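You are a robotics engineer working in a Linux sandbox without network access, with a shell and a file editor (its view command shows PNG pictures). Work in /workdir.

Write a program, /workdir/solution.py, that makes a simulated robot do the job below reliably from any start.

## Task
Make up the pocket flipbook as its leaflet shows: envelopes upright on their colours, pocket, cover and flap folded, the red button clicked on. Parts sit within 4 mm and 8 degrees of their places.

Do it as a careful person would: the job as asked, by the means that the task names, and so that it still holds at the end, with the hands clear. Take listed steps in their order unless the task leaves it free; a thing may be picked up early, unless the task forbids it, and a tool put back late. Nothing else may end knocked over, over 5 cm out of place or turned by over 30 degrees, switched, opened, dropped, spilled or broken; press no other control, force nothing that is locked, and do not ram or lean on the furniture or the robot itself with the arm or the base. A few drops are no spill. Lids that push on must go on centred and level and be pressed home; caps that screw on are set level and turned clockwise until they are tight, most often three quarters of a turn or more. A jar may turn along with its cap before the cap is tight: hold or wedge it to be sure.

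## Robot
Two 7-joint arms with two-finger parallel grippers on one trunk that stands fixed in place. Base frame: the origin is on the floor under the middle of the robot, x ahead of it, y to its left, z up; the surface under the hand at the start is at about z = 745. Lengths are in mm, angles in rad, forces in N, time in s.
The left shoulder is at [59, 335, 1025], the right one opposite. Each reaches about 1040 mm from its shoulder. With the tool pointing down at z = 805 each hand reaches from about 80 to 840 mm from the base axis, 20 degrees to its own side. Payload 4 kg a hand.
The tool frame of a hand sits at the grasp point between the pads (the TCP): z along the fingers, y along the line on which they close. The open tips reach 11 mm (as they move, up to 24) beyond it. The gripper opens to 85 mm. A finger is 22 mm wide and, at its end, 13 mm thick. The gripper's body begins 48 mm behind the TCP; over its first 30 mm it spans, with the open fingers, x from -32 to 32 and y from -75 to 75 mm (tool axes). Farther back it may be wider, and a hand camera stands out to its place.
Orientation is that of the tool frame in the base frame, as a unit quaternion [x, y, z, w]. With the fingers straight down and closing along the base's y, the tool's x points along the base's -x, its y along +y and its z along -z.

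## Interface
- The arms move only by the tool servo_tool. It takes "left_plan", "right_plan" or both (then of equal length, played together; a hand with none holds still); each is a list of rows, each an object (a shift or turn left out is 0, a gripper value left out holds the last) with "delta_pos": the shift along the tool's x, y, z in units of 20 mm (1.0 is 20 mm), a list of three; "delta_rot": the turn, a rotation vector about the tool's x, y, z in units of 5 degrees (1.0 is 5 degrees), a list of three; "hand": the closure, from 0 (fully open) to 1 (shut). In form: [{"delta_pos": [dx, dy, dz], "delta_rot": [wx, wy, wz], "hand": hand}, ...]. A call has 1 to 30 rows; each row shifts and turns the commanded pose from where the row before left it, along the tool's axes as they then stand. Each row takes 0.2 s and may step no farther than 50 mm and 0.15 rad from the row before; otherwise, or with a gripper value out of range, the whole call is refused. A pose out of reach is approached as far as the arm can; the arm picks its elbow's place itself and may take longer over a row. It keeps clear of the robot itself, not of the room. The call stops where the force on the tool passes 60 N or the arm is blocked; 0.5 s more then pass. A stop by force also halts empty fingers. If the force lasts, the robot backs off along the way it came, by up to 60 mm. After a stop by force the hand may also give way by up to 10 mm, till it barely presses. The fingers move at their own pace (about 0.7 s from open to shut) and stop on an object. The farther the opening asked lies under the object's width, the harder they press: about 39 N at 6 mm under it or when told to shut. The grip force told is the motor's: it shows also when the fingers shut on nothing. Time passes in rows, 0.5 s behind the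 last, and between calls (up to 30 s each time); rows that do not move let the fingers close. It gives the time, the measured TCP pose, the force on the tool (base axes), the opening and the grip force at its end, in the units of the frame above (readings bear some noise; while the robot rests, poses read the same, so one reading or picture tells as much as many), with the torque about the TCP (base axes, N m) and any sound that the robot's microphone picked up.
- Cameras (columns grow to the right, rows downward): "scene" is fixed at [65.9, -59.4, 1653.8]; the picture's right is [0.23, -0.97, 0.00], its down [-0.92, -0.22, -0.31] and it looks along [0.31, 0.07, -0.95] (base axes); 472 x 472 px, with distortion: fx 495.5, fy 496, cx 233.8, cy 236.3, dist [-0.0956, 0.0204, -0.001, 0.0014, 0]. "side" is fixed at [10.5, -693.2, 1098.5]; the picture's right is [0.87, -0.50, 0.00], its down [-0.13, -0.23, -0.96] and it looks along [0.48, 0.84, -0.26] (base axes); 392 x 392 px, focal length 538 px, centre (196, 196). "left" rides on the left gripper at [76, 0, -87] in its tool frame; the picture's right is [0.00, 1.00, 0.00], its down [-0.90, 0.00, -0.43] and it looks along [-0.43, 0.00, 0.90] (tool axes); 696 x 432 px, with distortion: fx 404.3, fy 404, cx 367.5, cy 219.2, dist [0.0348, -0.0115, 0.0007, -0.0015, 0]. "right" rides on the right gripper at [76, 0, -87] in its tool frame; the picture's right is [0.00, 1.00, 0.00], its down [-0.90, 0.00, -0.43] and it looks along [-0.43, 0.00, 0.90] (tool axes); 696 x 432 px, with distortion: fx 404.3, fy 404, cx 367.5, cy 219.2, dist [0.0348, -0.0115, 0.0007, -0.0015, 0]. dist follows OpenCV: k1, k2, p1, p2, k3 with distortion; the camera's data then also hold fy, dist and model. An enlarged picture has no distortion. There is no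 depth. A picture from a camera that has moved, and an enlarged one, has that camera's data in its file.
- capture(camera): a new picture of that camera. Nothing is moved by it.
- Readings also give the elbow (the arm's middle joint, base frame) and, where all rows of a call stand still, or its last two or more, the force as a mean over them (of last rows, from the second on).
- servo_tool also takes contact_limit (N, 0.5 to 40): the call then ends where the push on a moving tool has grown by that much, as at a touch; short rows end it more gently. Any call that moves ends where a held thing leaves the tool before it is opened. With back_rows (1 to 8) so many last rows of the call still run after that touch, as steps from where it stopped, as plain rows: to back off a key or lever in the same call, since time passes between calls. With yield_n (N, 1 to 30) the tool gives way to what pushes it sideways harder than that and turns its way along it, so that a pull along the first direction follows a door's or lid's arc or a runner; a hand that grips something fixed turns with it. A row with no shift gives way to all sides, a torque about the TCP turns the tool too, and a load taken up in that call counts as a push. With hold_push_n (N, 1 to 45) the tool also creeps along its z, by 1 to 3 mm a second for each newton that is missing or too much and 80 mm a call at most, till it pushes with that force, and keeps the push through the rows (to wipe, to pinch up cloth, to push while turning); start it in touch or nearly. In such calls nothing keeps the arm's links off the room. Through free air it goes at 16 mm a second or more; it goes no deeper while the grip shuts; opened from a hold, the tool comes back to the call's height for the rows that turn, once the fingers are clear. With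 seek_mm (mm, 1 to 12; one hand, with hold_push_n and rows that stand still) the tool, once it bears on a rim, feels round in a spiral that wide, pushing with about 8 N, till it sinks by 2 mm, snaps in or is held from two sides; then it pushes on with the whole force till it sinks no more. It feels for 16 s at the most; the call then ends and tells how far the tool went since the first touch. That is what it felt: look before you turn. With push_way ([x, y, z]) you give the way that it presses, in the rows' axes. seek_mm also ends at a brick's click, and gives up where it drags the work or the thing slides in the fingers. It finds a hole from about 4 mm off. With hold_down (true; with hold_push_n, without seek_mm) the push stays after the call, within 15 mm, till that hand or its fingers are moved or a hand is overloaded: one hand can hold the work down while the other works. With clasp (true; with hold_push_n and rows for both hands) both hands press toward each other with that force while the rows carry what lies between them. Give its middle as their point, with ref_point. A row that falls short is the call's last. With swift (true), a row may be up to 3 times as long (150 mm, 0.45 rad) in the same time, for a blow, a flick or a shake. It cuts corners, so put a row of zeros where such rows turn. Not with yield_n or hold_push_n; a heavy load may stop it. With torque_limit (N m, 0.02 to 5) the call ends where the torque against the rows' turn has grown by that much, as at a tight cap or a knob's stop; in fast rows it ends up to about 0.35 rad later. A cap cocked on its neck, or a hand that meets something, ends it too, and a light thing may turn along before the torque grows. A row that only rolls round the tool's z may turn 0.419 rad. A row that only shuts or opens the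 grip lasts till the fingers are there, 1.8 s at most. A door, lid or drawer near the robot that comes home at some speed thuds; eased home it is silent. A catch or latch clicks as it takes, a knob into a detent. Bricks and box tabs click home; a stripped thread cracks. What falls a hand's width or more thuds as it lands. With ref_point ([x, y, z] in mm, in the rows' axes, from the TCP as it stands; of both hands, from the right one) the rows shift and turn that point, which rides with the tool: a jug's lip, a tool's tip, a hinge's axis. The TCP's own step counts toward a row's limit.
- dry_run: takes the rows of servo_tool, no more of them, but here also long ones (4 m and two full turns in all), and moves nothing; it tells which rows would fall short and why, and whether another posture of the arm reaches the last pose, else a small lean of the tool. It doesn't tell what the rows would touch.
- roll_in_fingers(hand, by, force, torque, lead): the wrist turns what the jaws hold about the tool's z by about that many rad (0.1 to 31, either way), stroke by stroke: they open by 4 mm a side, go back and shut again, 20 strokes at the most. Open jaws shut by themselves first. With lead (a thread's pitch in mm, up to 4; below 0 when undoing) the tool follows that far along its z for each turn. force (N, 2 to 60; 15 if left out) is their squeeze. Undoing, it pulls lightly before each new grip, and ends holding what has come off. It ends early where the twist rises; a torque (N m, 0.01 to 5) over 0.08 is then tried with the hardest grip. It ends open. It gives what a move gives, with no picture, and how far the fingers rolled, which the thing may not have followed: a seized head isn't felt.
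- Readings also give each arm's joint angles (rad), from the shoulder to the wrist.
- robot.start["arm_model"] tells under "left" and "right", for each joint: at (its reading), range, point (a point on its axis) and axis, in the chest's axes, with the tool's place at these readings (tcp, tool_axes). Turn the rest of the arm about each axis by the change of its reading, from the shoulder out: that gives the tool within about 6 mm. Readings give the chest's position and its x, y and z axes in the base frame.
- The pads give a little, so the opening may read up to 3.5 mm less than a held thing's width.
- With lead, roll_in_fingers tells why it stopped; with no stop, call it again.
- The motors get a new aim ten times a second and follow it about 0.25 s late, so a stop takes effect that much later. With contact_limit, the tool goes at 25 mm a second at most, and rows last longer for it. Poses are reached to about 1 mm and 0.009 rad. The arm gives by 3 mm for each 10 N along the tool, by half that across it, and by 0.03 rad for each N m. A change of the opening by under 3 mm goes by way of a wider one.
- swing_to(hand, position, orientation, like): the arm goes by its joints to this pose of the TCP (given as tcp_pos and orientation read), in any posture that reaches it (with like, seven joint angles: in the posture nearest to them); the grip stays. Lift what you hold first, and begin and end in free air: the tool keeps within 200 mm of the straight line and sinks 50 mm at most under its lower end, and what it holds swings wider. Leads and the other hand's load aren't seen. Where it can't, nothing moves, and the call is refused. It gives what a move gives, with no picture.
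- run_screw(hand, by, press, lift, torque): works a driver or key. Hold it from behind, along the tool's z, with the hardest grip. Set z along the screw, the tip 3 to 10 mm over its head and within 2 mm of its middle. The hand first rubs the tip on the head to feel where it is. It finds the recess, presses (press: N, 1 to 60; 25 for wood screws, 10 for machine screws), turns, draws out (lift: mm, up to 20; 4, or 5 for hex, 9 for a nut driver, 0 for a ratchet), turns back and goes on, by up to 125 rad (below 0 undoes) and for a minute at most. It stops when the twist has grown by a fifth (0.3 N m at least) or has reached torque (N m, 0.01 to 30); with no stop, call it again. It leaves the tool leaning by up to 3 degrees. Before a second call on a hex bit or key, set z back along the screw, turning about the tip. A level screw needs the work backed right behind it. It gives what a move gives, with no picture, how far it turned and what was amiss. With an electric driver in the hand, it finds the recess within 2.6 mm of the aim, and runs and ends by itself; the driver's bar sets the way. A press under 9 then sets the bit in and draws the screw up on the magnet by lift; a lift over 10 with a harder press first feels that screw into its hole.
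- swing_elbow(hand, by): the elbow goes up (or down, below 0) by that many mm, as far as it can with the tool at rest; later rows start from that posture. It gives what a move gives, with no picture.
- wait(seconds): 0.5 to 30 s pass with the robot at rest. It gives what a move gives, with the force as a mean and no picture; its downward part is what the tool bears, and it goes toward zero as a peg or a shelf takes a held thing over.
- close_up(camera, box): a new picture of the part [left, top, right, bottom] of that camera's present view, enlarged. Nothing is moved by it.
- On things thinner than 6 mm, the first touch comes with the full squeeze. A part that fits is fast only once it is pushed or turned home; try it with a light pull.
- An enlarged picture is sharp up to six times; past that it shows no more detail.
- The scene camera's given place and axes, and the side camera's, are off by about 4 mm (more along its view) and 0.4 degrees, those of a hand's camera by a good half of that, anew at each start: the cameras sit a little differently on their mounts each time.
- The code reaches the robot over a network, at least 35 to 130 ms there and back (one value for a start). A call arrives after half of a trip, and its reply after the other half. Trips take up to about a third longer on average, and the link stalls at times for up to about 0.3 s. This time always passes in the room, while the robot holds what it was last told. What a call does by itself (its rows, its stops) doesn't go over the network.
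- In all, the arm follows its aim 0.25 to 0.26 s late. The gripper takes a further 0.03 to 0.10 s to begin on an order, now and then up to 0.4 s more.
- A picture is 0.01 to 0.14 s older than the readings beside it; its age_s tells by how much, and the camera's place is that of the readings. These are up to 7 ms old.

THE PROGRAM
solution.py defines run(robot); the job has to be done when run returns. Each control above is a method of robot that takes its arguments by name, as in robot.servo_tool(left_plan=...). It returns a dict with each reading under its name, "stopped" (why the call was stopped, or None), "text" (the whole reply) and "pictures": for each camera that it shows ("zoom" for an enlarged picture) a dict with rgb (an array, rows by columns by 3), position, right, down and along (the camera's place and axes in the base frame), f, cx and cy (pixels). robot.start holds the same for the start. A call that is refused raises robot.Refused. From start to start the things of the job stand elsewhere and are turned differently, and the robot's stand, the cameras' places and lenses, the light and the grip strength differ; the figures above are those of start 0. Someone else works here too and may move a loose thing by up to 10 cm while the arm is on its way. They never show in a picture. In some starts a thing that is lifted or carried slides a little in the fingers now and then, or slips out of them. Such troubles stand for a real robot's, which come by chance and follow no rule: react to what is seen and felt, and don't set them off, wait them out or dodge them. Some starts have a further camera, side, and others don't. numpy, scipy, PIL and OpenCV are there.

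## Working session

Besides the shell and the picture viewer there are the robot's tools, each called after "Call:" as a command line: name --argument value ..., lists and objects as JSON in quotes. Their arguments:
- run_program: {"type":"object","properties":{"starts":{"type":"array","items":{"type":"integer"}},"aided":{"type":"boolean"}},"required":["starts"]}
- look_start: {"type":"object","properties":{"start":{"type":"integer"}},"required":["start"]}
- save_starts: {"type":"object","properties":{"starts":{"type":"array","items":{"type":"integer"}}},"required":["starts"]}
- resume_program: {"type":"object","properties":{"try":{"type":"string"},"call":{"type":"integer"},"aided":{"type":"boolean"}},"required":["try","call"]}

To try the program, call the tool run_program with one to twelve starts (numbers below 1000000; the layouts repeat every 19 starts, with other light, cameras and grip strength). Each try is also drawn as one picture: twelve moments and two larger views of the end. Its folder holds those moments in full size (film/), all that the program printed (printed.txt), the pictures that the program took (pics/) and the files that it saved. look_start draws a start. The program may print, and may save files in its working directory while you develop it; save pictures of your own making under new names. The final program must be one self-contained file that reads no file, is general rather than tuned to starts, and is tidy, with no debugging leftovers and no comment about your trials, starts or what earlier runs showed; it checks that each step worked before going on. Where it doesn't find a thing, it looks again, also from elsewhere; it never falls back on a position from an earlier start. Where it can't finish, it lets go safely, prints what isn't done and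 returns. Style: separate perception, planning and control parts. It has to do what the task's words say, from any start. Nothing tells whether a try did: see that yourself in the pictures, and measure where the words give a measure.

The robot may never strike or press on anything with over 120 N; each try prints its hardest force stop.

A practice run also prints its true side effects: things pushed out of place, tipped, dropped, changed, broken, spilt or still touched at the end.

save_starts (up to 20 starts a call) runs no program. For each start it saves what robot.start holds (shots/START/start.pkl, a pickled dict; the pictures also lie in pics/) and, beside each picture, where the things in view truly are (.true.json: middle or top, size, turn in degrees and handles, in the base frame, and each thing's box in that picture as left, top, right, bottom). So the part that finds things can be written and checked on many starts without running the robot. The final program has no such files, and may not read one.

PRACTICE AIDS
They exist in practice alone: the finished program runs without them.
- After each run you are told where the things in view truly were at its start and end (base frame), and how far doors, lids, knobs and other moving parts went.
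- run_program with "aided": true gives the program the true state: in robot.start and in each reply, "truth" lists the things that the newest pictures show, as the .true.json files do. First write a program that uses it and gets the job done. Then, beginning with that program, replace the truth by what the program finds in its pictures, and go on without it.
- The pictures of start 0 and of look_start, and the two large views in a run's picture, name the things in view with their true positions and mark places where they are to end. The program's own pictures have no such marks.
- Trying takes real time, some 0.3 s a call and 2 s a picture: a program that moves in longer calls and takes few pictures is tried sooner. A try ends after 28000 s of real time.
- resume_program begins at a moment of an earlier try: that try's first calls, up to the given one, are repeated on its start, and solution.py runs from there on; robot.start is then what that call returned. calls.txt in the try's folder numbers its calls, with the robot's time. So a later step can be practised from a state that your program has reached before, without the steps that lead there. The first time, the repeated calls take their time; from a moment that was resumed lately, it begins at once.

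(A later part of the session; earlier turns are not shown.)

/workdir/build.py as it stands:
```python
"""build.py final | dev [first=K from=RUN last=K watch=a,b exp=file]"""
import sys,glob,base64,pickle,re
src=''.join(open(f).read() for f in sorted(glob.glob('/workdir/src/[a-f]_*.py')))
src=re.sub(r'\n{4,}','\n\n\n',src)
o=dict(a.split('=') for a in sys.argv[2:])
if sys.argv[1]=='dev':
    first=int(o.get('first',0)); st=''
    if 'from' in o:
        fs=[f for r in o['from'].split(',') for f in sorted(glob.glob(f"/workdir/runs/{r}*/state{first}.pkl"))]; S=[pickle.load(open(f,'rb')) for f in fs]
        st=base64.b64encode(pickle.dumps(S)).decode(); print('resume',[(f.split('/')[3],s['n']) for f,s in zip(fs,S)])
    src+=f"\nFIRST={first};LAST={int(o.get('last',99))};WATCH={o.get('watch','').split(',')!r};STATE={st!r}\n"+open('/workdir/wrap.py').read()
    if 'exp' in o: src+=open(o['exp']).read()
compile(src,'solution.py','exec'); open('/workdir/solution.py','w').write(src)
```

Call:
run_program --starts '[307,308,309,310,311,312,313,314,315,316]' --aided true

```text
start 307: the program ran to its end; ended at 451 s after 230 calls; force stops 0; side effects: none; picture: runs/127_start307/film.png
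truly, at the start (base frame, mm): scored flipbook middle [452.0, -33.0, 755.0], turned -86.0 degrees; hook-backed envelope middle [480.0, 137.0, 759.0], turned -80.0 degrees; hook-backed envelope middle [407.0, -232.0, 759.0], turned -90.0 degrees; hook-backed envelope middle [493.0, -233.0, 759.0], turned -90.0 degrees; hook-backed envelope middle [395.0, 122.0, 759.0], turned -80.0 degrees; closure button middle [461.0, -135.0, 751.0], turned -157.0 degrees; snowy roof middle [472.0, 248.0, 775.0], turned -90.0 degrees; window wall middle [569.0, 280.0, 780.0], turned -90.0 degrees; tall fir half middle [631.0, 260.0, 797.0], turned -90.0 degrees; envelope rest middle [438.0, 130.0, 751.0], turned 10.0 degrees; envelope rest middle [450.0, -233.0, 751.0], turned 0.0 degrees; scored flipbook cover middle [446.0, 60.0, 751.0], turned to 6.9 degrees (shut 90.0, open 0.0); gable wall middle [631.0, 344.0, 806.0], turned -90.0 degrees; battery tea light middle [370.0, 255.0, 763.0], turned -90.0 degrees; short fir half middle [569.0, 364.0, 785.0], turned -90.0 degrees; scored flipbook spine middle [449.0, 14.0, 746.0], turned to -0.0 degrees (shut 90.0, open 0.0)
truly, at the end (base frame, mm): scored flipbook middle [447.0, -38.0, 755.0], turned -83.0 degrees; hook-backed envelope middle [466.0, 58.0, 748.0], turned -82.0 degrees; hook-backed envelope middle [406.0, 52.0, 748.0], turned -83.0 degrees; hook-backed envelope middle [478.0, -33.0, 748.0], turned -83.0 degrees; hook-backed envelope middle [416.0, -40.0, 748.0], turned -83.0 degrees; closure button middle [461.0, -135.0, 751.0], turned -157.0 degrees; scored flipbook cover middle [435.0, 55.0, 746.0], turned to 3.3 degrees (shut 90.0, open 0.0); scored flipbook spine middle [441.0, 10.0, 746.0], turned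 to -3.0 degrees (shut 90.0, open 0.0); envelope rest middle [438.0, 130.0, 751.0], turned 10.0 degrees; scored flipbook gusset middle [385.0, -45.0, 746.0], turned to 0.9 degrees (shut 90.0, open 0.0); scored flipbook wing middle [453.0, -86.0, 746.0], turned to 0.5 degrees (shut 90.0, open 0.0); scored flipbook pocket middle [370.0, -59.0, 751.0], turned to 20.0 degrees (shut 90.0, open 0.0); scored flipbook closure flap middle [456.0, -107.0, 752.0], turned to 22.0 degrees (shut 90.0, open 0.0); snowy roof middle [472.0, 248.0, 775.0], turned -90.0 degrees; battery tea light middle [370.0, 255.0, 763.0], turned -90.0 degrees; pocket flipbook leaflet middle [668.0, -84.0, 878.0], turned -90.0 degrees
truly, parts that move: scored flipbook cover turns from 90 (shut) to 0 (open) degrees: 6.9 at the start, 2.9 to 6.9 on the way, 3.3 at the end; scored flipbook spine turns from 90 (shut) to 0 (open) degrees: -0 at the start, -3.2 to 0.5 on the way, -3 at the end; scored flipbook closure flap turns from 90 (shut) to 0 (open) degrees: 22 at the start, 22 to 22 on the way, 22 at the end; scored flipbook wing turns from 90 (shut) to 0 (open) degrees: -0 at the start, -0 to 0.5 on the way, 0.5 at the end; scored flipbook pocket turns from 90 (shut) to 0 (open) degrees: 20 at the start, 20 to 20 on the way, 20 at the end; scored flipbook gusset turns from 90 (shut) to 0 (open) degrees: -0 at the start, -0 to 0.9 on the way, 0.9 at the end
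ALL DONE 230 451.1

start 308: the program ran to its end; ended at 453 s after 234 calls; force stops 0; side effects: none; picture: runs/127_start308/film.png
truly, at the start (base frame, mm): scored flipbook middle [521.0, -45.0, 755.0], turned -111.0 degrees; hook-backed envelope middle [748.0, 43.0, 759.0], turned -132.0 degrees; hook-backed envelope middle [397.0, -134.0, 759.0], turned -134.0 degrees; hook-backed envelope middle [459.0, -194.0, 759.0], turned -134.0 degrees; hook-backed envelope middle [684.0, 101.0, 759.0], turned -132.0 degrees; closure button middle [407.0, -9.0, 751.0], turned 132.0 degrees; scored flipbook cover middle [554.0, 42.0, 751.0], turned to 6.9 degrees (shut 90.0, open 0.0); battery tea light middle [689.0, 237.0, 763.0], turned -135.0 degrees; scored flipbook spine middle [538.0, -1.0, 746.0], turned to -0.0 degrees (shut 90.0, open 0.0); snowy roof middle [757.0, 160.0, 775.0], turned -135.0 degrees; scored flipbook gusset middle [462.0, -23.0, 746.0], turned to -0.0 degrees (shut 90.0, open 0.0); scored flipbook pocket middle [443.0, -28.0, 751.0], turned to 20.0 degrees (shut 90.0, open 0.0); pocket flipbook leaflet middle [744.0, -286.0, 878.0], turned -134.0 degrees; envelope rest middle [716.0, 72.0, 751.0], turned -42.0 degrees; envelope rest middle [428.0, -164.0, 751.0], turned -44.0 degrees; scored flipbook closure flap middle [496.0, -111.0, 752.0], turned to 22.0 degrees (shut 90.0, open 0.0)
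truly, at the end (base frame, mm): scored flipbook middle [517.0, -45.0, 755.0], turned -110.0 degrees; hook-backed envelope middle [578.0, 30.0, 750.0], turned -110.0 degrees; hook-backed envelope middle [519.0, 54.0, 750.0], turned -110.0 degrees; hook-backed envelope middle [547.0, -57.0, 748.0], turned -110.0 degrees; hook-backed envelope middle [486.0, -35.0, 748.0], turned -110.0 degrees; closure button middle [630.0, 3.0, 751.0], turned 132.0 degrees; scored flipbook wing middle [500.0, -91.0, 746.0], turned to 0.5 degrees (shut 90.0, open 0.0); scored flipbook spine middle [533.0, 0.0, 746.0], turned to -0.1 degrees (shut 90.0, open 0.0); scored flipbook closure flap middle [493.0, -112.0, 753.0], turned to 22.0 degrees (shut 90.0, open 0.0); scored flipbook gusset middle [458.0, -24.0, 746.0], turned to 0.9 degrees (shut 90.0, open 0.0); scored flipbook cover middle [548.0, 43.0, 748.0], turned to 3.4 degrees (shut 90.0, open 0.0); scored flipbook pocket middle [439.0, -30.0, 751.0], turned to 20.0 degrees (shut 90.0, open 0.0); envelope rest middle [428.0, -164.0, 751.0], turned -44.0 degrees; envelope rest middle [716.0, 72.0, 751.0], turned -42.0 degrees; pocket flipbook leaflet middle [744.0, -286.0, 878.0], turned -134.0 degrees; snowy roof middle [757.0, 160.0, 775.0], turned -135.0 degrees
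truly, parts that move: scored flipbook cover turns from 90 (shut) to 0 (open) degrees: 6.9 at the start, 2.9 to 6.9 on the way, 3.4 at the end; scored flipbook spine turns from 90 (shut) to 0 (open) degrees: -0 at the start, -3.2 to 0.5 on the way, -0.1 at the end; scored flipbook gusset turns from 90 (shut) to 0 (open) degrees: -0 at the start, -0 to 0.9 on the way, 0.9 at the end; scored flipbook pocket turns from 90 (shut) to 0 (open) degrees: 20 at the start, 20 to 20 on the way, 20 at the end; scored flipbook closure flap turns from 90 (shut) to 0 (open) degrees: 22 at the start, 22 to 22 on the way, 22 at the end; scored flipbook wing turns from 90 (shut) to 0 (open) degrees: -0 at the start, -0 to 0.5 on the way, 0.5 at the end
ALL DONE 234 453.2

start 309: the program ran to its end; ended at 462 s after 233 calls; force stops 0; side effects: none; picture: runs/127_start309/film.png
truly, at the start (base frame, mm): scored flipbook middle [381.0, -38.0, 755.0], turned -96.0 degrees; hook-backed envelope middle [412.0, 212.0, 759.0], turned -87.0 degrees; hook-backed envelope middle [297.0, -158.0, 759.0], turned -106.0 degrees; hook-backed envelope middle [379.0, -182.0, 759.0], turned -106.0 degrees; hook-backed envelope middle [326.0, 207.0, 759.0], turned -87.0 degrees; closure button middle [276.0, 118.0, 751.0], turned 149.0 degrees; pocket flipbook leaflet middle [608.0, 22.0, 878.0], turned -77.0 degrees; scored flipbook closure flap middle [374.0, -108.0, 752.0], turned to 22.0 degrees (shut 90.0, open 0.0); tall fir half middle [531.0, 310.0, 797.0], turned -90.0 degrees; envelope rest middle [338.0, -170.0, 751.0], turned -16.0 degrees; scored flipbook wing middle [376.0, -86.0, 746.0], turned to -0.0 degrees (shut 90.0, open 0.0); window wall middle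 [469.0, 330.0, 780.0], turned -90.0 degrees; gable wall middle [531.0, 394.0, 806.0], turned -90.0 degrees; snowy roof middle [372.0, 298.0, 775.0], turned -90.0 degrees; envelope rest middle [369.0, 210.0, 751.0], turned 3.0 degrees; scored flipbook spine middle [386.0, 9.0, 746.0], turned to -0.0 degrees (shut 90.0, open 0.0)
truly, at the end (base frame, mm): scored flipbook middle [380.0, -28.0, 755.0], turned -95.0 degrees; hook-backed envelope middle [419.0, 62.0, 748.0], turned -95.0 degrees; hook-backed envelope middle [357.0, 67.0, 748.0], turned -95.0 degrees; hook-backed envelope middle [411.0, -31.0, 748.0], turned -95.0 degrees; hook-backed envelope middle [349.0, -25.0, 748.0], turned -96.0 degrees; closure button middle [276.0, 118.0, 751.0], turned 149.0 degrees; scored flipbook cover middle [388.0, 65.0, 746.0], turned to 3.3 degrees (shut 90.0, open 0.0); scored flipbook spine middle [384.0, 19.0, 746.0], turned to -3.0 degrees (shut 90.0, open 0.0); scored flipbook gusset middle [318.0, -23.0, 746.0], turned to 0.8 degrees (shut 90.0, open 0.0); scored flipbook wing middle [375.0, -77.0, 746.0], turned to 0.5 degrees (shut 90.0, open 0.0); scored flipbook pocket middle [300.0, -32.0, 751.0], turned to 20.0 degrees (shut 90.0, open 0.0); envelope rest middle [369.0, 210.0, 751.0], turned 3.0 degrees; scored flipbook closure flap middle [373.0, -98.0, 752.0], turned to 22.0 degrees (shut 90.0, open 0.0); pocket flipbook leaflet middle [608.0, 22.0, 878.0], turned -77.0 degrees; snowy roof middle [372.0, 298.0, 775.0], turned -90.0 degrees; envelope rest middle [338.0, -170.0, 751.0], turned -16.0 degrees
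truly, parts that move: scored flipbook closure flap turns from 90 (shut) to 0 (open) degrees: 22 at the start, 22 to 22 on the way, 22 at the end; scored flipbook wing turns from 90 (shut) to 0 (open) degrees: -0 at the start, -0 to 0.5 on the way, 0.5 at the end; scored flipbook spine turns from 90 (shut) to 0 (open) degrees: -0 at the start, -3.2 to 0.5 on the way, -3 at the end; scored flipbook cover turns from 90 (shut) to 0 (open) degrees: 6.9 at the start, 2.8 to 6.9 on the way, 3.3 at the end; scored flipbook gusset turns from 90 (shut) to 0 (open) degrees: -0 at the start, -0 to 0.9 on the way, 0.8 at the end; scored flipbook pocket turns from 90 (shut) to 0 (open) degrees: 20 at the start, 20 to 20 on the way, 20 at the end
ALL DONE 233 462.2

start 310: the program ran to its end; ended at 502 s after 263 calls; force stops 0; side effects: none; picture: runs/127_start310/film.png
truly, at the start (base frame, mm): scored flipbook middle [456.0, 78.0, 755.0], turned -67.0 degrees; hook-backed envelope middle [435.0, 290.0, 759.0], turned -93.0 degrees; hook-backed envelope middle [393.0, -70.0, 759.0], turned -85.0 degrees; hook-backed envelope middle [478.0, -63.0, 759.0], turned -85.0 degrees; hook-backed envelope middle [349.0, 294.0, 759.0], turned -93.0 degrees; closure button middle [369.0, -136.0, 751.0], turned 19.0 degrees; envelope rest middle [435.0, -66.0, 751.0], turned 5.0 degrees; snowy roof middle [422.0, 398.0, 775.0], turned -90.0 degrees; window wall middle [519.0, 430.0, 780.0], turned -90.0 degrees; scored flipbook closure flap middle [483.0, 13.0, 752.0], turned to 22.0 degrees (shut 90.0, open 0.0); envelope rest middle [392.0, 292.0, 751.0], turned -3.0 degrees; tall fir half middle [581.0, 410.0, 797.0], turned -90.0 degrees; scored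 flipbook wing middle [475.0, 33.0, 746.0], turned to -0.0 degrees (shut 90.0, open 0.0); scored flipbook pocket middle [388.0, 37.0, 751.0], turned to 20.0 degrees (shut 90.0, open 0.0); scored flipbook gusset middle [399.0, 54.0, 746.0], turned to -0.0 degrees (shut 90.0, open 0.0); scored flipbook cover middle [420.0, 164.0, 751.0], turned to 6.9 degrees (shut 90.0, open 0.0)
truly, at the end (base frame, mm): scored flipbook middle [451.0, 81.0, 755.0], turned -66.0 degrees; hook-backed envelope middle [441.0, 179.0, 750.0], turned -66.0 degrees; hook-backed envelope middle [384.0, 153.0, 750.0], turned -66.0 degrees; hook-backed envelope middle [478.0, 94.0, 748.0], turned -65.0 degrees; hook-backed envelope middle [422.0, 69.0, 748.0], turned -66.0 degrees; closure button middle [502.0, 200.0, 751.0], turned 19.0 degrees; scored flipbook wing middle [471.0, 37.0, 746.0], turned to 0.5 degrees (shut 90.0, open 0.0); scored flipbook spine middle [431.0, 124.0, 746.0], turned to -0.2 degrees (shut 90.0, open 0.0); scored flipbook closure flap middle [480.0, 17.0, 753.0], turned to 22.0 degrees (shut 90.0, open 0.0); scored flipbook gusset middle [394.0, 55.0, 746.0], turned to 0.8 degrees (shut 90.0, open 0.0); scored flipbook cover middle [412.0, 166.0, 748.0], turned to 3.8 degrees (shut 90.0, open 0.0); scored flipbook pocket middle [384.0, 38.0, 751.0], turned to 20.0 degrees (shut 90.0, open 0.0); envelope rest middle [435.0, -66.0, 751.0], turned 5.0 degrees; envelope rest middle [392.0, 292.0, 751.0], turned -3.0 degrees; pocket flipbook leaflet middle [714.0, 133.0, 878.0], turned -92.0 degrees; snowy roof middle [422.0, 398.0, 775.0], turned -90.0 degrees
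truly, parts that move: scored flipbook closure flap turns from 90 (shut) to 0 (open) degrees: 22 at the start, 22 to 22 on the way, 22 at the end; scored flipbook wing turns from 90 (shut) to 0 (open) degrees: -0 at the start, -0 to 0.5 on the way, 0.5 at the end; scored flipbook pocket turns from 90 (shut) to 0 (open) degrees: 20 at the start, 20 to 20 on the way, 20 at the end; scored flipbook gusset turns from 90 (shut) to 0 (open) degrees: -0 at the start, -0 to 0.9 on the way, 0.8 at the end; scored flipbook cover turns from 90 (shut) to 0 (open) degrees: 6.9 at the start, 2.8 to 6.9 on the way, 3.8 at the end; scored flipbook spine turns from 90 (shut) to 0 (open) degrees: -0 at the start, -3.2 to 0.5 on the way, -0.2 at the end
ALL DONE 263 501.8

start 311: the program ran to its end; ended at 487 s after 250 calls; force stops 0; side effects: none; picture: runs/127_start311/film.png
truly, at the start (base frame, mm): scored flipbook middle [372.0, 70.0, 755.0], turned -110.0 degrees; hook-backed envelope middle [348.0, 257.0, 759.0], turned -77.0 degrees; hook-backed envelope middle [298.0, -104.0, 759.0], turned -111.0 degrees; hook-backed envelope middle [378.0, -136.0, 759.0], turned -111.0 degrees; hook-backed envelope middle [265.0, 237.0, 759.0], turned -77.0 degrees; closure button middle [504.0, -165.0, 751.0], turned -15.0 degrees; pocket flipbook leaflet middle [661.0, 51.0, 878.0], turned -89.0 degrees; tall fir half middle [531.0, 360.0, 797.0], turned -90.0 degrees; window wall middle [469.0, 380.0, 780.0], turned -90.0 degrees; gable wall middle [531.0, 444.0, 806.0], turned -90.0 degrees; snowy roof middle [372.0, 348.0, 775.0], turned -90.0 degrees; short fir half middle [469.0, 464.0, 785.0], turned -90.0 degrees; envelope rest middle [338.0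, -120.0, 751.0], turned -21.0 degrees; scored flipbook closure flap middle [348.0, 4.0, 752.0], turned to 22.0 degrees (shut 90.0, open 0.0); scored flipbook wing middle [355.0, 25.0, 746.0], turned to -0.0 degrees (shut 90.0, open 0.0); window wall middle [531.0, 528.0, 790.0], turned -90.0 degrees
truly, at the end (base frame, mm): scored flipbook middle [366.0, 74.0, 755.0], turned -110.0 degrees; hook-backed envelope middle [427.0, 150.0, 748.0], turned -110.0 degrees; hook-backed envelope middle [369.0, 172.0, 748.0], turned -110.0 degrees; hook-backed envelope middle [395.0, 65.0, 748.0], turned -110.0 degrees; hook-backed envelope middle [337.0, 85.0, 748.0], turned -110.0 degrees; closure button middle [483.0, 120.0, 751.0], turned -14.0 degrees; scored flipbook cover middle [398.0, 162.0, 746.0], turned to 2.4 degrees (shut 90.0, open 0.0); scored flipbook spine middle [382.0, 119.0, 746.0], turned to -2.7 degrees (shut 90.0, open 0.0); scored flipbook gusset middle [307.0, 96.0, 746.0], turned to 0.8 degrees (shut 90.0, open 0.0); scored flipbook wing middle [349.0, 29.0, 746.0], turned to 0.5 degrees (shut 90.0, open 0.0); scored flipbook pocket middle [288.0, 90.0, 751.0], turned to 20.0 degrees (shut 90.0, open 0.0); envelope rest middle [307.0, 247.0, 751.0], turned 13.0 degrees; scored flipbook closure flap middle [342.0, 8.0, 752.0], turned to 22.0 degrees (shut 90.0, open 0.0); snowy roof middle [372.0, 348.0, 775.0], turned -90.0 degrees; window wall middle [469.0, 380.0, 780.0], turned -90.0 degrees; tall fir half middle [531.0, 360.0, 797.0], turned -90.0 degrees
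truly, parts that move: scored flipbook closure flap turns from 90 (shut) to 0 (open) degrees: 22 at the start, 22 to 22 on the way, 22 at the end; scored flipbook wing turns from 90 (shut) to 0 (open) degrees: -0 at the start, -0 to 0.5 on the way, 0.5 at the end; scored flipbook spine turns from 90 (shut) to 0 (open) degrees: -0 at the start, -3.2 to 0.5 on the way, -2.7 at the end; scored flipbook cover turns from 90 (shut) to 0 (open) degrees: 6.9 at the start, 0 to 6.9 on the way, 2.4 at the end; scored flipbook gusset turns from 90 (shut) to 0 (open) degrees: -0 at the start, -0 to 0.9 on the way, 0.8 at the end; scored flipbook pocket turns from 90 (shut) to 0 (open) degrees: 20 at the start, 20 to 20 on the way, 20 at the end
ALL DONE 250 486.6

start 312: the program ran to its end; ended at 543 s after 258 calls; force stops 0; side effects: none; picture: runs/127_start312/film.png
truly, at the start (base frame, mm): scored flipbook middle [342.0, -61.0, 755.0], turned -105.0 degrees; hook-backed envelope middle [364.0, 118.0, 759.0], turned -103.0 degrees; hook-backed envelope middle [304.0, -246.0, 759.0], turned -89.0 degrees; hook-backed envelope middle [390.0, -245.0, 759.0], turned -89.0 degrees; hook-backed envelope middle [280.0, 137.0, 759.0], turned -103.0 degrees; closure button middle [303.0, -178.0, 751.0], turned -86.0 degrees; tall fir half middle [531.0, 260.0, 797.0], turned -90.0 degrees; window wall middle [469.0, 280.0, 780.0], turned -90.0 degrees; gable wall middle [531.0, 344.0, 806.0], turned -90.0 degrees; pocket flipbook leaflet middle [636.0, -38.0, 878.0], turned -86.0 degrees; snowy roof middle [372.0, 248.0, 775.0], turned -90.0 degrees; short fir half middle [469.0, 364.0, 785.0], turned -90.0 degrees; scored flipbook cover middle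 [366.0, 29.0, 751.0], turned to 6.9 degrees (shut 90.0, open 0.0); envelope rest middle [322.0, 128.0, 751.0], turned -13.0 degrees; scored flipbook spine middle [354.0, -15.0, 746.0], turned to -0.0 degrees (shut 90.0, open 0.0); window wall middle [531.0, 428.0, 790.0], turned -90.0 degrees
truly, at the end (base frame, mm): scored flipbook middle [372.0, -57.0, 755.0], turned -96.0 degrees; hook-backed envelope middle [413.0, 33.0, 748.0], turned -96.0 degrees; hook-backed envelope middle [349.0, 39.0, 748.0], turned -96.0 degrees; hook-backed envelope middle [405.0, -60.0, 748.0], turned -96.0 degrees; hook-backed envelope middle [343.0, -54.0, 748.0], turned -96.0 degrees; closure button middle [471.0, 20.0, 751.0], turned -86.0 degrees; scored flipbook cover middle [382.0, 36.0, 746.0], turned to 3.3 degrees (shut 90.0, open 0.0); scored flipbook spine middle [377.0, -9.0, 746.0], turned to -3.0 degrees (shut 90.0, open 0.0); envelope rest middle [322.0, 128.0, 751.0], turned -13.0 degrees; scored flipbook gusset middle [310.0, -51.0, 746.0], turned to 0.8 degrees (shut 90.0, open 0.0); scored flipbook wing middle [367.0, -105.0, 746.0], turned to 0.6 degrees (shut 90.0, open 0.0); scored flipbook pocket middle [293.0, -60.0, 751.0], turned to 20.0 degrees (shut 90.0, open 0.0); scored flipbook closure flap middle [365.0, -127.0, 753.0], turned to 22.0 degrees (shut 90.0, open 0.0); snowy roof middle [372.0, 248.0, 775.0], turned -90.0 degrees; pocket flipbook leaflet middle [636.0, -38.0, 878.0], turned -86.0 degrees; window wall middle [469.0, 280.0, 780.0], turned -90.0 degrees
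truly, parts that move: scored flipbook cover turns from 90 (shut) to 0 (open) degrees: 6.9 at the start, 2.9 to 6.9 on the way, 3.3 at the end; scored flipbook spine turns from 90 (shut) to 0 (open) degrees: -0 at the start, -3.3 to 0.5 on the way, -3 at the end; scored flipbook wing turns from 90 (shut) to 0 (open) degrees: -0 at the start, -0 to 0.8 on the way, 0.6 at the end; scored flipbook gusset turns from 90 (shut) to 0 (open) degrees: -0 at the start, -0 to 0.9 on the way, 0.8 at the end; scored flipbook closure flap turns from 90 (shut) to 0 (open) degrees: 22 at the start, 22 to 22 on the way, 22 at the end; scored flipbook pocket turns from 90 (shut) to 0 (open) degrees: 20 at the start, 20 to 20 on the way, 20 at the end
ALL DONE 258 543.2

start 313: the program ran to its end; ended at 475 s after 230 calls; force stops 0; side effects: none; picture: runs/127_start313/film.png
truly, at the start (base frame, mm): scored flipbook middle [387.0, 105.0, 755.0], turned -99.0 degrees; hook-backed envelope middle [419.0, 290.0, 759.0], turned -99.0 degrees; hook-backed envelope middle [325.0, -104.0, 759.0], turned -74.0 degrees; hook-backed envelope middle [408.0, -80.0, 759.0], turned -74.0 degrees; hook-backed envelope middle [334.0, 304.0, 759.0], turned -99.0 degrees; closure button middle [489.0, 64.0, 751.0], turned -100.0 degrees; snowy roof middle [422.0, 398.0, 775.0], turned -90.0 degrees; envelope rest middle [366.0, -92.0, 751.0], turned 16.0 degrees; scored flipbook closure flap middle [376.0, 35.0, 752.0], turned to 22.0 degrees (shut 90.0, open 0.0); window wall middle [519.0, 430.0, 780.0], turned -90.0 degrees; envelope rest middle [376.0, 297.0, 751.0], turned -9.0 degrees; scored flipbook wing middle [379.0, 57.0, 746.0], turned to -0.0 degrees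 (shut 90.0, open 0.0); tall fir half middle [581.0, 410.0, 797.0], turned -90.0 degrees; scored flipbook cover middle [400.0, 197.0, 751.0], turned to 6.9 degrees (shut 90.0, open 0.0); scored flipbook pocket middle [307.0, 105.0, 751.0], turned to 20.0 degrees (shut 90.0, open 0.0); battery tea light middle [320.0, 405.0, 763.0], turned -90.0 degrees
truly, at the end (base frame, mm): scored flipbook middle [382.0, 98.0, 755.0], turned -96.0 degrees; hook-backed envelope middle [423.0, 188.0, 748.0], turned -97.0 degrees; hook-backed envelope middle [361.0, 194.0, 748.0], turned -97.0 degrees; hook-backed envelope middle [413.0, 95.0, 748.0], turned -97.0 degrees; hook-backed envelope middle [351.0, 102.0, 748.0], turned -97.0 degrees; closure button middle [489.0, 64.0, 751.0], turned -100.0 degrees; scored flipbook cover middle [392.0, 191.0, 746.0], turned to 3.3 degrees (shut 90.0, open 0.0); scored flipbook spine middle [387.0, 145.0, 746.0], turned to -3.0 degrees (shut 90.0, open 0.0); envelope rest middle [376.0, 297.0, 751.0], turned -9.0 degrees; scored flipbook gusset middle [320.0, 105.0, 746.0], turned to 0.8 degrees (shut 90.0, open 0.0); scored flipbook wing middle [377.0, 50.0, 746.0], turned to 0.5 degrees (shut 90.0, open 0.0); scored flipbook pocket middle [303.0, 95.0, 751.0], turned to 20.0 degrees (shut 90.0, open 0.0); scored flipbook closure flap middle [374.0, 28.0, 752.0], turned to 22.0 degrees (shut 90.0, open 0.0); snowy roof middle [422.0, 398.0, 775.0], turned -90.0 degrees; battery tea light middle [320.0, 405.0, 763.0], turned -90.0 degrees; pocket flipbook leaflet middle [666.0, 77.0, 878.0], turned -85.0 degrees
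truly, parts that move: scored flipbook closure flap turns from 90 (shut) to 0 (open) degrees: 22 at the start, 22 to 22 on the way, 22 at the end; scored flipbook wing turns from 90 (shut) to 0 (open) degrees: -0 at the start, -0 to 0.5 on the way, 0.5 at the end; scored flipbook cover turns from 90 (shut) to 0 (open) degrees: 6.9 at the start, 2.8 to 6.9 on the way, 3.3 at the end; scored flipbook pocket turns from 90 (shut) to 0 (open) degrees: 20 at the start, 20 to 20 on the way, 20 at the end; scored flipbook spine turns from 90 (shut) to 0 (open) degrees: -0 at the start, -3.3 to 0.5 on the way, -3 at the end; scored flipbook gusset turns from 90 (shut) to 0 (open) degrees: -0 at the start, -0 to 0.9 on the way, 0.8 at the end
ALL DONE 230 474.8

start 314: the program ran to its end; ended at 477 s after 251 calls; force stops 0; side effects: none; picture: runs/127_start314/film.png
truly, at the start (base frame, mm): scored flipbook middle [428.0, 43.0, 755.0], turned -67.0 degrees; hook-backed envelope middle [527.0, 235.0, 759.0], turned -103.0 degrees; hook-backed envelope middle [409.0, -122.0, 759.0], turned -86.0 degrees; hook-backed envelope middle [495.0, -117.0, 759.0], turned -86.0 degrees; hook-backed envelope middle [443.0, 255.0, 759.0], turned -103.0 degrees; closure button middle [338.0, -78.0, 751.0], turned -162.0 degrees; window wall middle [569.0, 380.0, 780.0], turned -90.0 degrees; snowy roof middle [472.0, 348.0, 775.0], turned -90.0 degrees; tall fir half middle [631.0, 360.0, 797.0], turned -90.0 degrees; gable wall middle [631.0, 444.0, 806.0], turned -90.0 degrees; short fir half middle [569.0, 464.0, 785.0], turned -90.0 degrees; envelope rest middle [485.0, 245.0, 751.0], turned -13.0 degrees; battery tea light middle [370.0, 355.0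, 763.0], turned -90.0 degrees; door wall middle [569.0, 548.0, 796.0], turned -90.0 degrees; window wall middle [631.0, 528.0, 790.0], turned -90.0 degrees; envelope rest middle [452.0, -120.0, 751.0], turned 4.0 degrees
truly, at the end (base frame, mm): scored flipbook middle [430.0, 39.0, 755.0], turned -68.0 degrees; hook-backed envelope middle [424.0, 137.0, 748.0], turned -69.0 degrees; hook-backed envelope middle [369.0, 115.0, 748.0], turned -68.0 degrees; hook-backed envelope middle [459.0, 52.0, 748.0], turned -68.0 degrees; hook-backed envelope middle [401.0, 28.0, 748.0], turned -68.0 degrees; closure button middle [474.0, 154.0, 751.0], turned -163.0 degrees; scored flipbook cover middle [395.0, 126.0, 746.0], turned to 2.8 degrees (shut 90.0, open 0.0); scored flipbook spine middle [412.0, 83.0, 746.0], turned to -3.0 degrees (shut 90.0, open 0.0); envelope rest middle [485.0, 245.0, 751.0], turned -13.0 degrees; scored flipbook gusset middle [372.0, 16.0, 746.0], turned to 0.8 degrees (shut 90.0, open 0.0); scored flipbook wing middle [448.0, -6.0, 746.0], turned to 0.4 degrees (shut 90.0, open 0.0); scored flipbook pocket middle [361.0, 0.0, 751.0], turned to 20.0 degrees (shut 90.0, open 0.0); scored flipbook closure flap middle [456.0, -26.0, 752.0], turned to 22.0 degrees (shut 90.0, open 0.0); snowy roof middle [472.0, 348.0, 775.0], turned -90.0 degrees; battery tea light middle [370.0, 355.0, 763.0], turned -90.0 degrees; envelope rest middle [452.0, -120.0, 751.0], turned 4.0 degrees
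truly, parts that move: scored flipbook closure flap turns from 90 (shut) to 0 (open) degrees: 22 at the start, 22 to 22 on the way, 22 at the end; scored flipbook wing turns from 90 (shut) to 0 (open) degrees: -0 at the start, -0 to 0.5 on the way, 0.4 at the end; scored flipbook pocket turns from 90 (shut) to 0 (open) degrees: 20 at the start, 20 to 20 on the way, 20 at the end; scored flipbook spine turns from 90 (shut) to 0 (open) degrees: -0 at the start, -3.2 to 0.5 on the way, -3 at the end; scored flipbook cover turns from 90 (shut) to 0 (open) degrees: 6.9 at the start, 0.5 to 6.9 on the way, 2.8 at the end; scored flipbook gusset turns from 90 (shut) to 0 (open) degrees: -0 at the start, -0 to 0.9 on the way, 0.8 at the end
ALL DONE 251 476.9

start 315: the program ran to its end; ended at 758 s after 325 calls; force stops 0; side effects: none; picture: runs/127_start315/film.png
truly, at the start (base frame, mm): scored flipbook middle [373.0, -65.0, 755.0], turned -92.0 degrees; hook-backed envelope middle [446.0, 160.0, 759.0], turned -91.0 degrees; hook-backed envelope middle [263.0, -203.0, 759.0], turned -93.0 degrees; hook-backed envelope middle [349.0, -208.0, 759.0], turned -93.0 degrees; hook-backed envelope middle [360.0, 162.0, 759.0], turned -91.0 degrees; closure button middle [480.0, 88.0, 751.0], turned -111.0 degrees; pocket flipbook leaflet middle [658.0, 9.0, 878.0], turned -76.0 degrees; tall fir half middle [531.0, 310.0, 797.0], turned -90.0 degrees; envelope rest middle [403.0, 161.0, 751.0], turned -1.0 degrees; window wall middle [469.0, 330.0, 780.0], turned -90.0 degrees; scored flipbook closure flap middle [370.0, -135.0, 752.0], turned to 22.0 degrees (shut 90.0, open 0.0); envelope rest middle [306.0, -206.0, 751.0], turned -3.0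 degrees; snowy roof middle [372.0, 298.0, 775.0], turned -90.0 degrees; gable wall middle [531.0, 394.0, 806.0], turned -90.0 degrees; scored flipbook wing middle [371.0, -113.0, 746.0], turned to -0.0 degrees (shut 90.0, open 0.0); scored flipbook cover middle [375.0, 29.0, 751.0], turned to 6.9 degrees (shut 90.0, open 0.0)
truly, at the end (base frame, mm): scored flipbook middle [370.0, -45.0, 755.0], turned -99.0 degrees; hook-backed envelope middle [415.0, 42.0, 750.0], turned -99.0 degrees; hook-backed envelope middle [353.0, 52.0, 750.0], turned -99.0 degrees; hook-backed envelope middle [401.0, -49.0, 748.0], turned -99.0 degrees; hook-backed envelope middle [341.0, -41.0, 748.0], turned -98.0 degrees; closure button middle [480.0, 88.0, 751.0], turned -111.0 degrees; scored flipbook gusset middle [308.0, -36.0, 746.0], turned to 0.9 degrees (shut 90.0, open 0.0); scored flipbook pocket middle [290.0, -44.0, 749.0], turned to 10.6 degrees (shut 90.0, open 0.0); scored flipbook wing middle [362.0, -93.0, 746.0], turned to 0.5 degrees (shut 90.0, open 0.0); scored flipbook spine middle [377.0, 2.0, 746.0], turned to -0.1 degrees (shut 90.0, open 0.0); scored flipbook closure flap middle [359.0, -115.0, 753.0], turned to 21.9 degrees (shut 90.0, open 0.0); scored flipbook cover middle [384.0, 47.0, 748.0], turned to 3.3 degrees (shut 90.0, open 0.0); envelope rest middle [306.0, -206.0, 751.0], turned -3.0 degrees; envelope rest middle [403.0, 161.0, 751.0], turned -1.0 degrees; door wall middle [469.0, 498.0, 796.0], turned -90.0 degrees; short fir half middle [469.0, 414.0, 785.0], turned -90.0 degrees
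truly, parts that move: scored flipbook closure flap turns from 90 (shut) to 0 (open) degrees: 22 at the start, 21.9 to 22 on the way, 21.9 at the end; scored flipbook wing turns from 90 (shut) to 0 (open) degrees: -0 at the start, -0 to 0.8 on the way, 0.5 at the end; scored flipbook cover turns from 90 (shut) to 0 (open) degrees: 6.9 at the start, -0.2 to 6.9 on the way, 3.3 at the end; scored flipbook spine turns from 90 (shut) to 0 (open) degrees: -0 at the start, -2.9 to 0.5 on the way, -0.1 at the end; scored flipbook gusset turns from 90 (shut) to 0 (open) degrees: -0 at the start, -4.5 to 1.2 on the way, 0.9 at the end; scored flipbook pocket turns from 90 (shut) to 0 (open) degrees: 20 at the start, 4.7 to 20 on the way, 10.6 at the end
ALL DONE 325 758.2

start 316: the program ran to its end; ended at 384 s after 192 calls; force stops 0; side effects: none; picture: runs/127_start316/film.png
truly, at the start (base frame, mm): scored flipbook middle [481.0, -29.0, 755.0], turned -109.0 degrees; hook-backed envelope middle [483.0, 156.0, 759.0], turned -87.0 degrees; hook-backed envelope middle [431.0, -257.0, 759.0], turned -75.0 degrees; hook-backed envelope middle [514.0, -235.0, 759.0], turned -75.0 degrees; hook-backed envelope middle [397.0, 151.0, 759.0], turned -87.0 degrees; closure button middle [338.0, 53.0, 751.0], turned -123.0 degrees; snowy roof middle [472.0, 248.0, 775.0], turned -90.0 degrees; envelope rest middle [440.0, 153.0, 751.0], turned 3.0 degrees; scored flipbook cover middle [511.0, 60.0, 751.0], turned to 6.9 degrees (shut 90.0, open 0.0); envelope rest middle [472.0, -246.0, 751.0], turned 15.0 degrees; battery tea light middle [370.0, 255.0, 763.0], turned -90.0 degrees; scored flipbook closure flap middle [459.0, -95.0, 752.0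], turned to 22.0 degrees (shut 90.0, open 0.0); window wall middle [569.0, 280.0, 780.0], turned -90.0 degrees; scored flipbook spine middle [496.0, 16.0, 746.0], turned to -0.0 degrees (shut 90.0, open 0.0); scored flipbook pocket middle [403.0, -14.0, 751.0], turned to 20.0 degrees (shut 90.0, open 0.0); scored flipbook gusset middle [422.0, -9.0, 746.0], turned to -0.0 degrees (shut 90.0, open 0.0)
truly, at the end (base frame, mm): scored flipbook middle [481.0, -30.0, 755.0], turned -109.0 degrees; hook-backed envelope middle [541.0, 49.0, 748.0], turned -108.0 degrees; hook-backed envelope middle [482.0, 70.0, 748.0], turned -109.0 degrees; hook-backed envelope middle [512.0, -40.0, 748.0], turned -108.0 degrees; hook-backed envelope middle [452.0, -19.0, 748.0], turned -109.0 degrees; closure button middle [589.0, 25.0, 751.0], turned -123.0 degrees; scored flipbook cover middle [511.0, 59.0, 746.0], turned to 3.3 degrees (shut 90.0, open 0.0); scored flipbook spine middle [497.0, 16.0, 746.0], turned to -3.0 degrees (shut 90.0, open 0.0); scored flipbook gusset middle [422.0, -10.0, 746.0], turned to 0.9 degrees (shut 90.0, open 0.0); envelope rest middle [440.0, 153.0, 751.0], turned 3.0 degrees; scored flipbook wing middle [466.0, -76.0, 746.0], turned to 0.5 degrees (shut 90.0, open 0.0); scored flipbook pocket middle [403.0, -15.0, 751.0], turned to 20.0 degrees (shut 90.0, open 0.0); scored flipbook closure flap middle [459.0, -96.0, 752.0], turned to 22.0 degrees (shut 90.0, open 0.0); pocket flipbook leaflet middle [722.0, -27.0, 878.0], turned -99.0 degrees; snowy roof middle [472.0, 248.0, 775.0], turned -90.0 degrees; tall fir half middle [631.0, 260.0, 797.0], turned -90.0 degrees
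truly, parts that move: scored flipbook cover turns from 90 (shut) to 0 (open) degrees: 6.9 at the start, 2.8 to 6.9 on the way, 3.3 at the end; scored flipbook closure flap turns from 90 (shut) to 0 (open) degrees: 22 at the start, 22 to 22 on the way, 22 at the end; scored flipbook spine turns from 90 (shut) to 0 (open) degrees: -0 at the start, -3.1 to 0.5 on the way, -3 at the end; scored flipbook pocket turns from 90 (shut) to 0 (open) degrees: 20 at the start, 20 to 20 on the way, 20 at the end; scored flipbook gusset turns from 90 (shut) to 0 (open) degrees: -0 at the start, -0 to 0.9 on the way, 0.9 at the end; scored flipbook wing turns from 90 (shut) to 0 (open) degrees: -0 at the start, -0 to 0.5 on the way, 0.5 at the end
ALL DONE 192 383.7
```

```bash
cd /workdir; for d in runs/127_*; do echo "== $d"; grep -hE "DROP|ALONE|TAKE FAILED|NOT still|offset (inf|[3-9]|[0-9][0-9])" $d/log.txt | cut -c1-60 | tr '\n' '|'; echo; done
```

```text
== runs/127_start307
   DROP cream on red 8 0|   ALONE cream ['red'] True 44.0|   DROP green on red 5 -8| 189 TAKE FAILED green 1 [-79.8  22.    5.8] [0.1 0.  0. ]| offset 4.7|   ALONE green ['red'] True 44.0|
== runs/127_start308
   DROP cream on red 3 -2|   ALONE cream ['red'] True 44.0|   DROP green on blue -1 0|   ALONE green ['blue'] True 44.0|
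== runs/127_start309
   DROP cream on red 4 -4|   ALONE cream ['red'] True 44.0|   DROP green on red -2 -18| 193 TAKE FAILED green 1 [-95.1  13.5   8.5] [-0.4 -0.3  1. |   ALONE green ['red'] True 44.0|
== runs/127_start310
   DROP cream on red 3 5| offset 3.6|   ALONE cream ['red'] True 62.0|   DROP green on blue 0 -5| 222 TAKE FAILED green 1 [-9.  22.8  8.8] [0.8 0.1 0.1]| offset 3.8|   ALONE green ['blue'] True 44.0|
== runs/127_start311
   DROP cream on red -3 -10|   ALONE cream ['red'] True 44.0|   DROP green on red -6 3|   ALONE green ['red'] True 62.0|
== runs/127_start312
   DROP cream on red 1 1|   ALONE cream ['red'] True 44.0|   DROP green on red 0 -7|   ALONE green ['red'] True 44.0|
== runs/127_start313
   DROP cream on red -4 1|   ALONE cream ['red'] True 44.0| 123 TAKE FAILED red 1 [-93.7  35.1   5.5] [ 0.9 -0.2 -0.3]|   DROP green on red 1 -4| offset 3.0|   ALONE green ['red'] True 44.0|
== runs/127_start314
   DROP cream on red -4 -4|   ALONE cream ['red'] True 44.0|   DROP green on red 5 -19| 196 TAKE FAILED green 1 [-87.1  11.7   6.6] [-0.8 -1.6  0.1| 207 TAKE FAILED green 2 [-88.3   8.3   6.5] [ 0.5 -0.6  0.7| offset 3.8|   ALONE green ['red'] True 62.0|
== runs/127_start315
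   DROP cream on red 12 5| 109 TAKE FAILED cream 1 [-81.7  37.7   6.1] [ 0.  -0.1 -0.9|   ALONE cream ['red'] True 62.0|   DROP green on cream -3 -6| 223 TAKE FAILED green 2 [-14.5 -36.    7.7] [0.7 0.1 0.4]| offset inf|   ALONE green ['cream'] False 44.0| 249 TAKE FAILED green 4 [ -1.1 -30.2   8.4] [-1.6 -0.2 -0.1| offset inf|   ALONE green ['cream'] False 44.0| offset 4.3|   ALONE green ['cream'] True 62.0|
== runs/127_start316
   DROP cream on red 5 -4|   DROP green on red 0 -19|   ALONE green ['red'] True 44.0|
```

```bash
cd /workdir && python build.py final && awk 'length>120' solution.py | wc -l && diff old/cand_125.py solution.py; python -m pyflakes solution.py 2>/dev/null; cp solution.py old/cand_128.py; cp -r src old/src_128
```

```text
0
1483a1484,1489
>     def beneath(self, colour):
>         """The laid envelopes that an envelope has fallen on."""
>         middle = self.things[colour].origin
>         return [other for other in COLOURS if other != colour and other in self.lifted
>                 and np.all(np.abs(self.slot(other).local(middle)[:2]) < HALF_ENVELOPE + 14)]
> 
1669c1675
<     def take(self, name, arm, grip, span):
---
>     def take(self, name, arm, grip, span, doubt=0):
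1677c1683
<             grip = self.close_on_envelope(arm, grip, span, 3 * (name in self.finder.lifted))
---
>             grip = self.close_on_envelope(arm, grip, span, doubt)
1786c1792,1794
<             target, ground = self.finder.slot(colour), self.finder.ground(colour)
---
>             target, spared = self.finder.slot(colour), sheet(*np.add(ENVELOPE, 16), ENVELOPE_THICK)
>             ground = np.vstack([self.finder.ground(colour)]
>                                + [self.finder.slot(other).at(spared) for other in self.finder.beneath(colour)])
1790c1798
<         missed = False
---
>         missed, disturbed = False, set()
1792a1801
>             disturbed.update(beneath := self.finder.beneath(colour))
1797,1798c1806,1808
<                 missed = not self.take(colour, arm, *grip)
<                 laid = not missed and self.lay_envelope(arm, colour)
---
>                 doubt = 3 * (colour in self.finder.lifted and (missed or not beneath))
>                 missed = not self.take(colour, arm, *grip, doubt)
>                 laid = not missed and self.came_alone(arm, colour, beneath) and self.lay_envelope(arm, colour)
1799a1810,1811
>                 for other in sorted(disturbed):
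>                     self.put_envelope(other)
1817a1830,1846
>         return True
> 
>     def came_alone(self, arm, colour, beneath):
>         """See that the envelopes under the lifted one have stayed; if one has come along, put both down again."""
>         envelope = self.finder.things[colour]
>         grip = envelope.local_pose(self.taken_at)
>         for other in beneath:
>             aside = self.finder.slot(other).origin - 30 * self.taken_at[1][:, 0]
>             arm.go(Frame(*aside[:2], envelope.yaw, 40).pose(grip), step=20)
>             if not self.still_carried(colour):
>                 return False
>             if self.envelope_offset(other, self.eyes.view(arm.name)) > 12:
>                 arm.follow([raised(self.taken_at, 25), raised(self.taken_at, 8)], step=20)
>                 arm.touch(-14 * UP, 2)
>                 self.release()
>                 self.planner.balked.append(self.taken_at)
>                 return False
```

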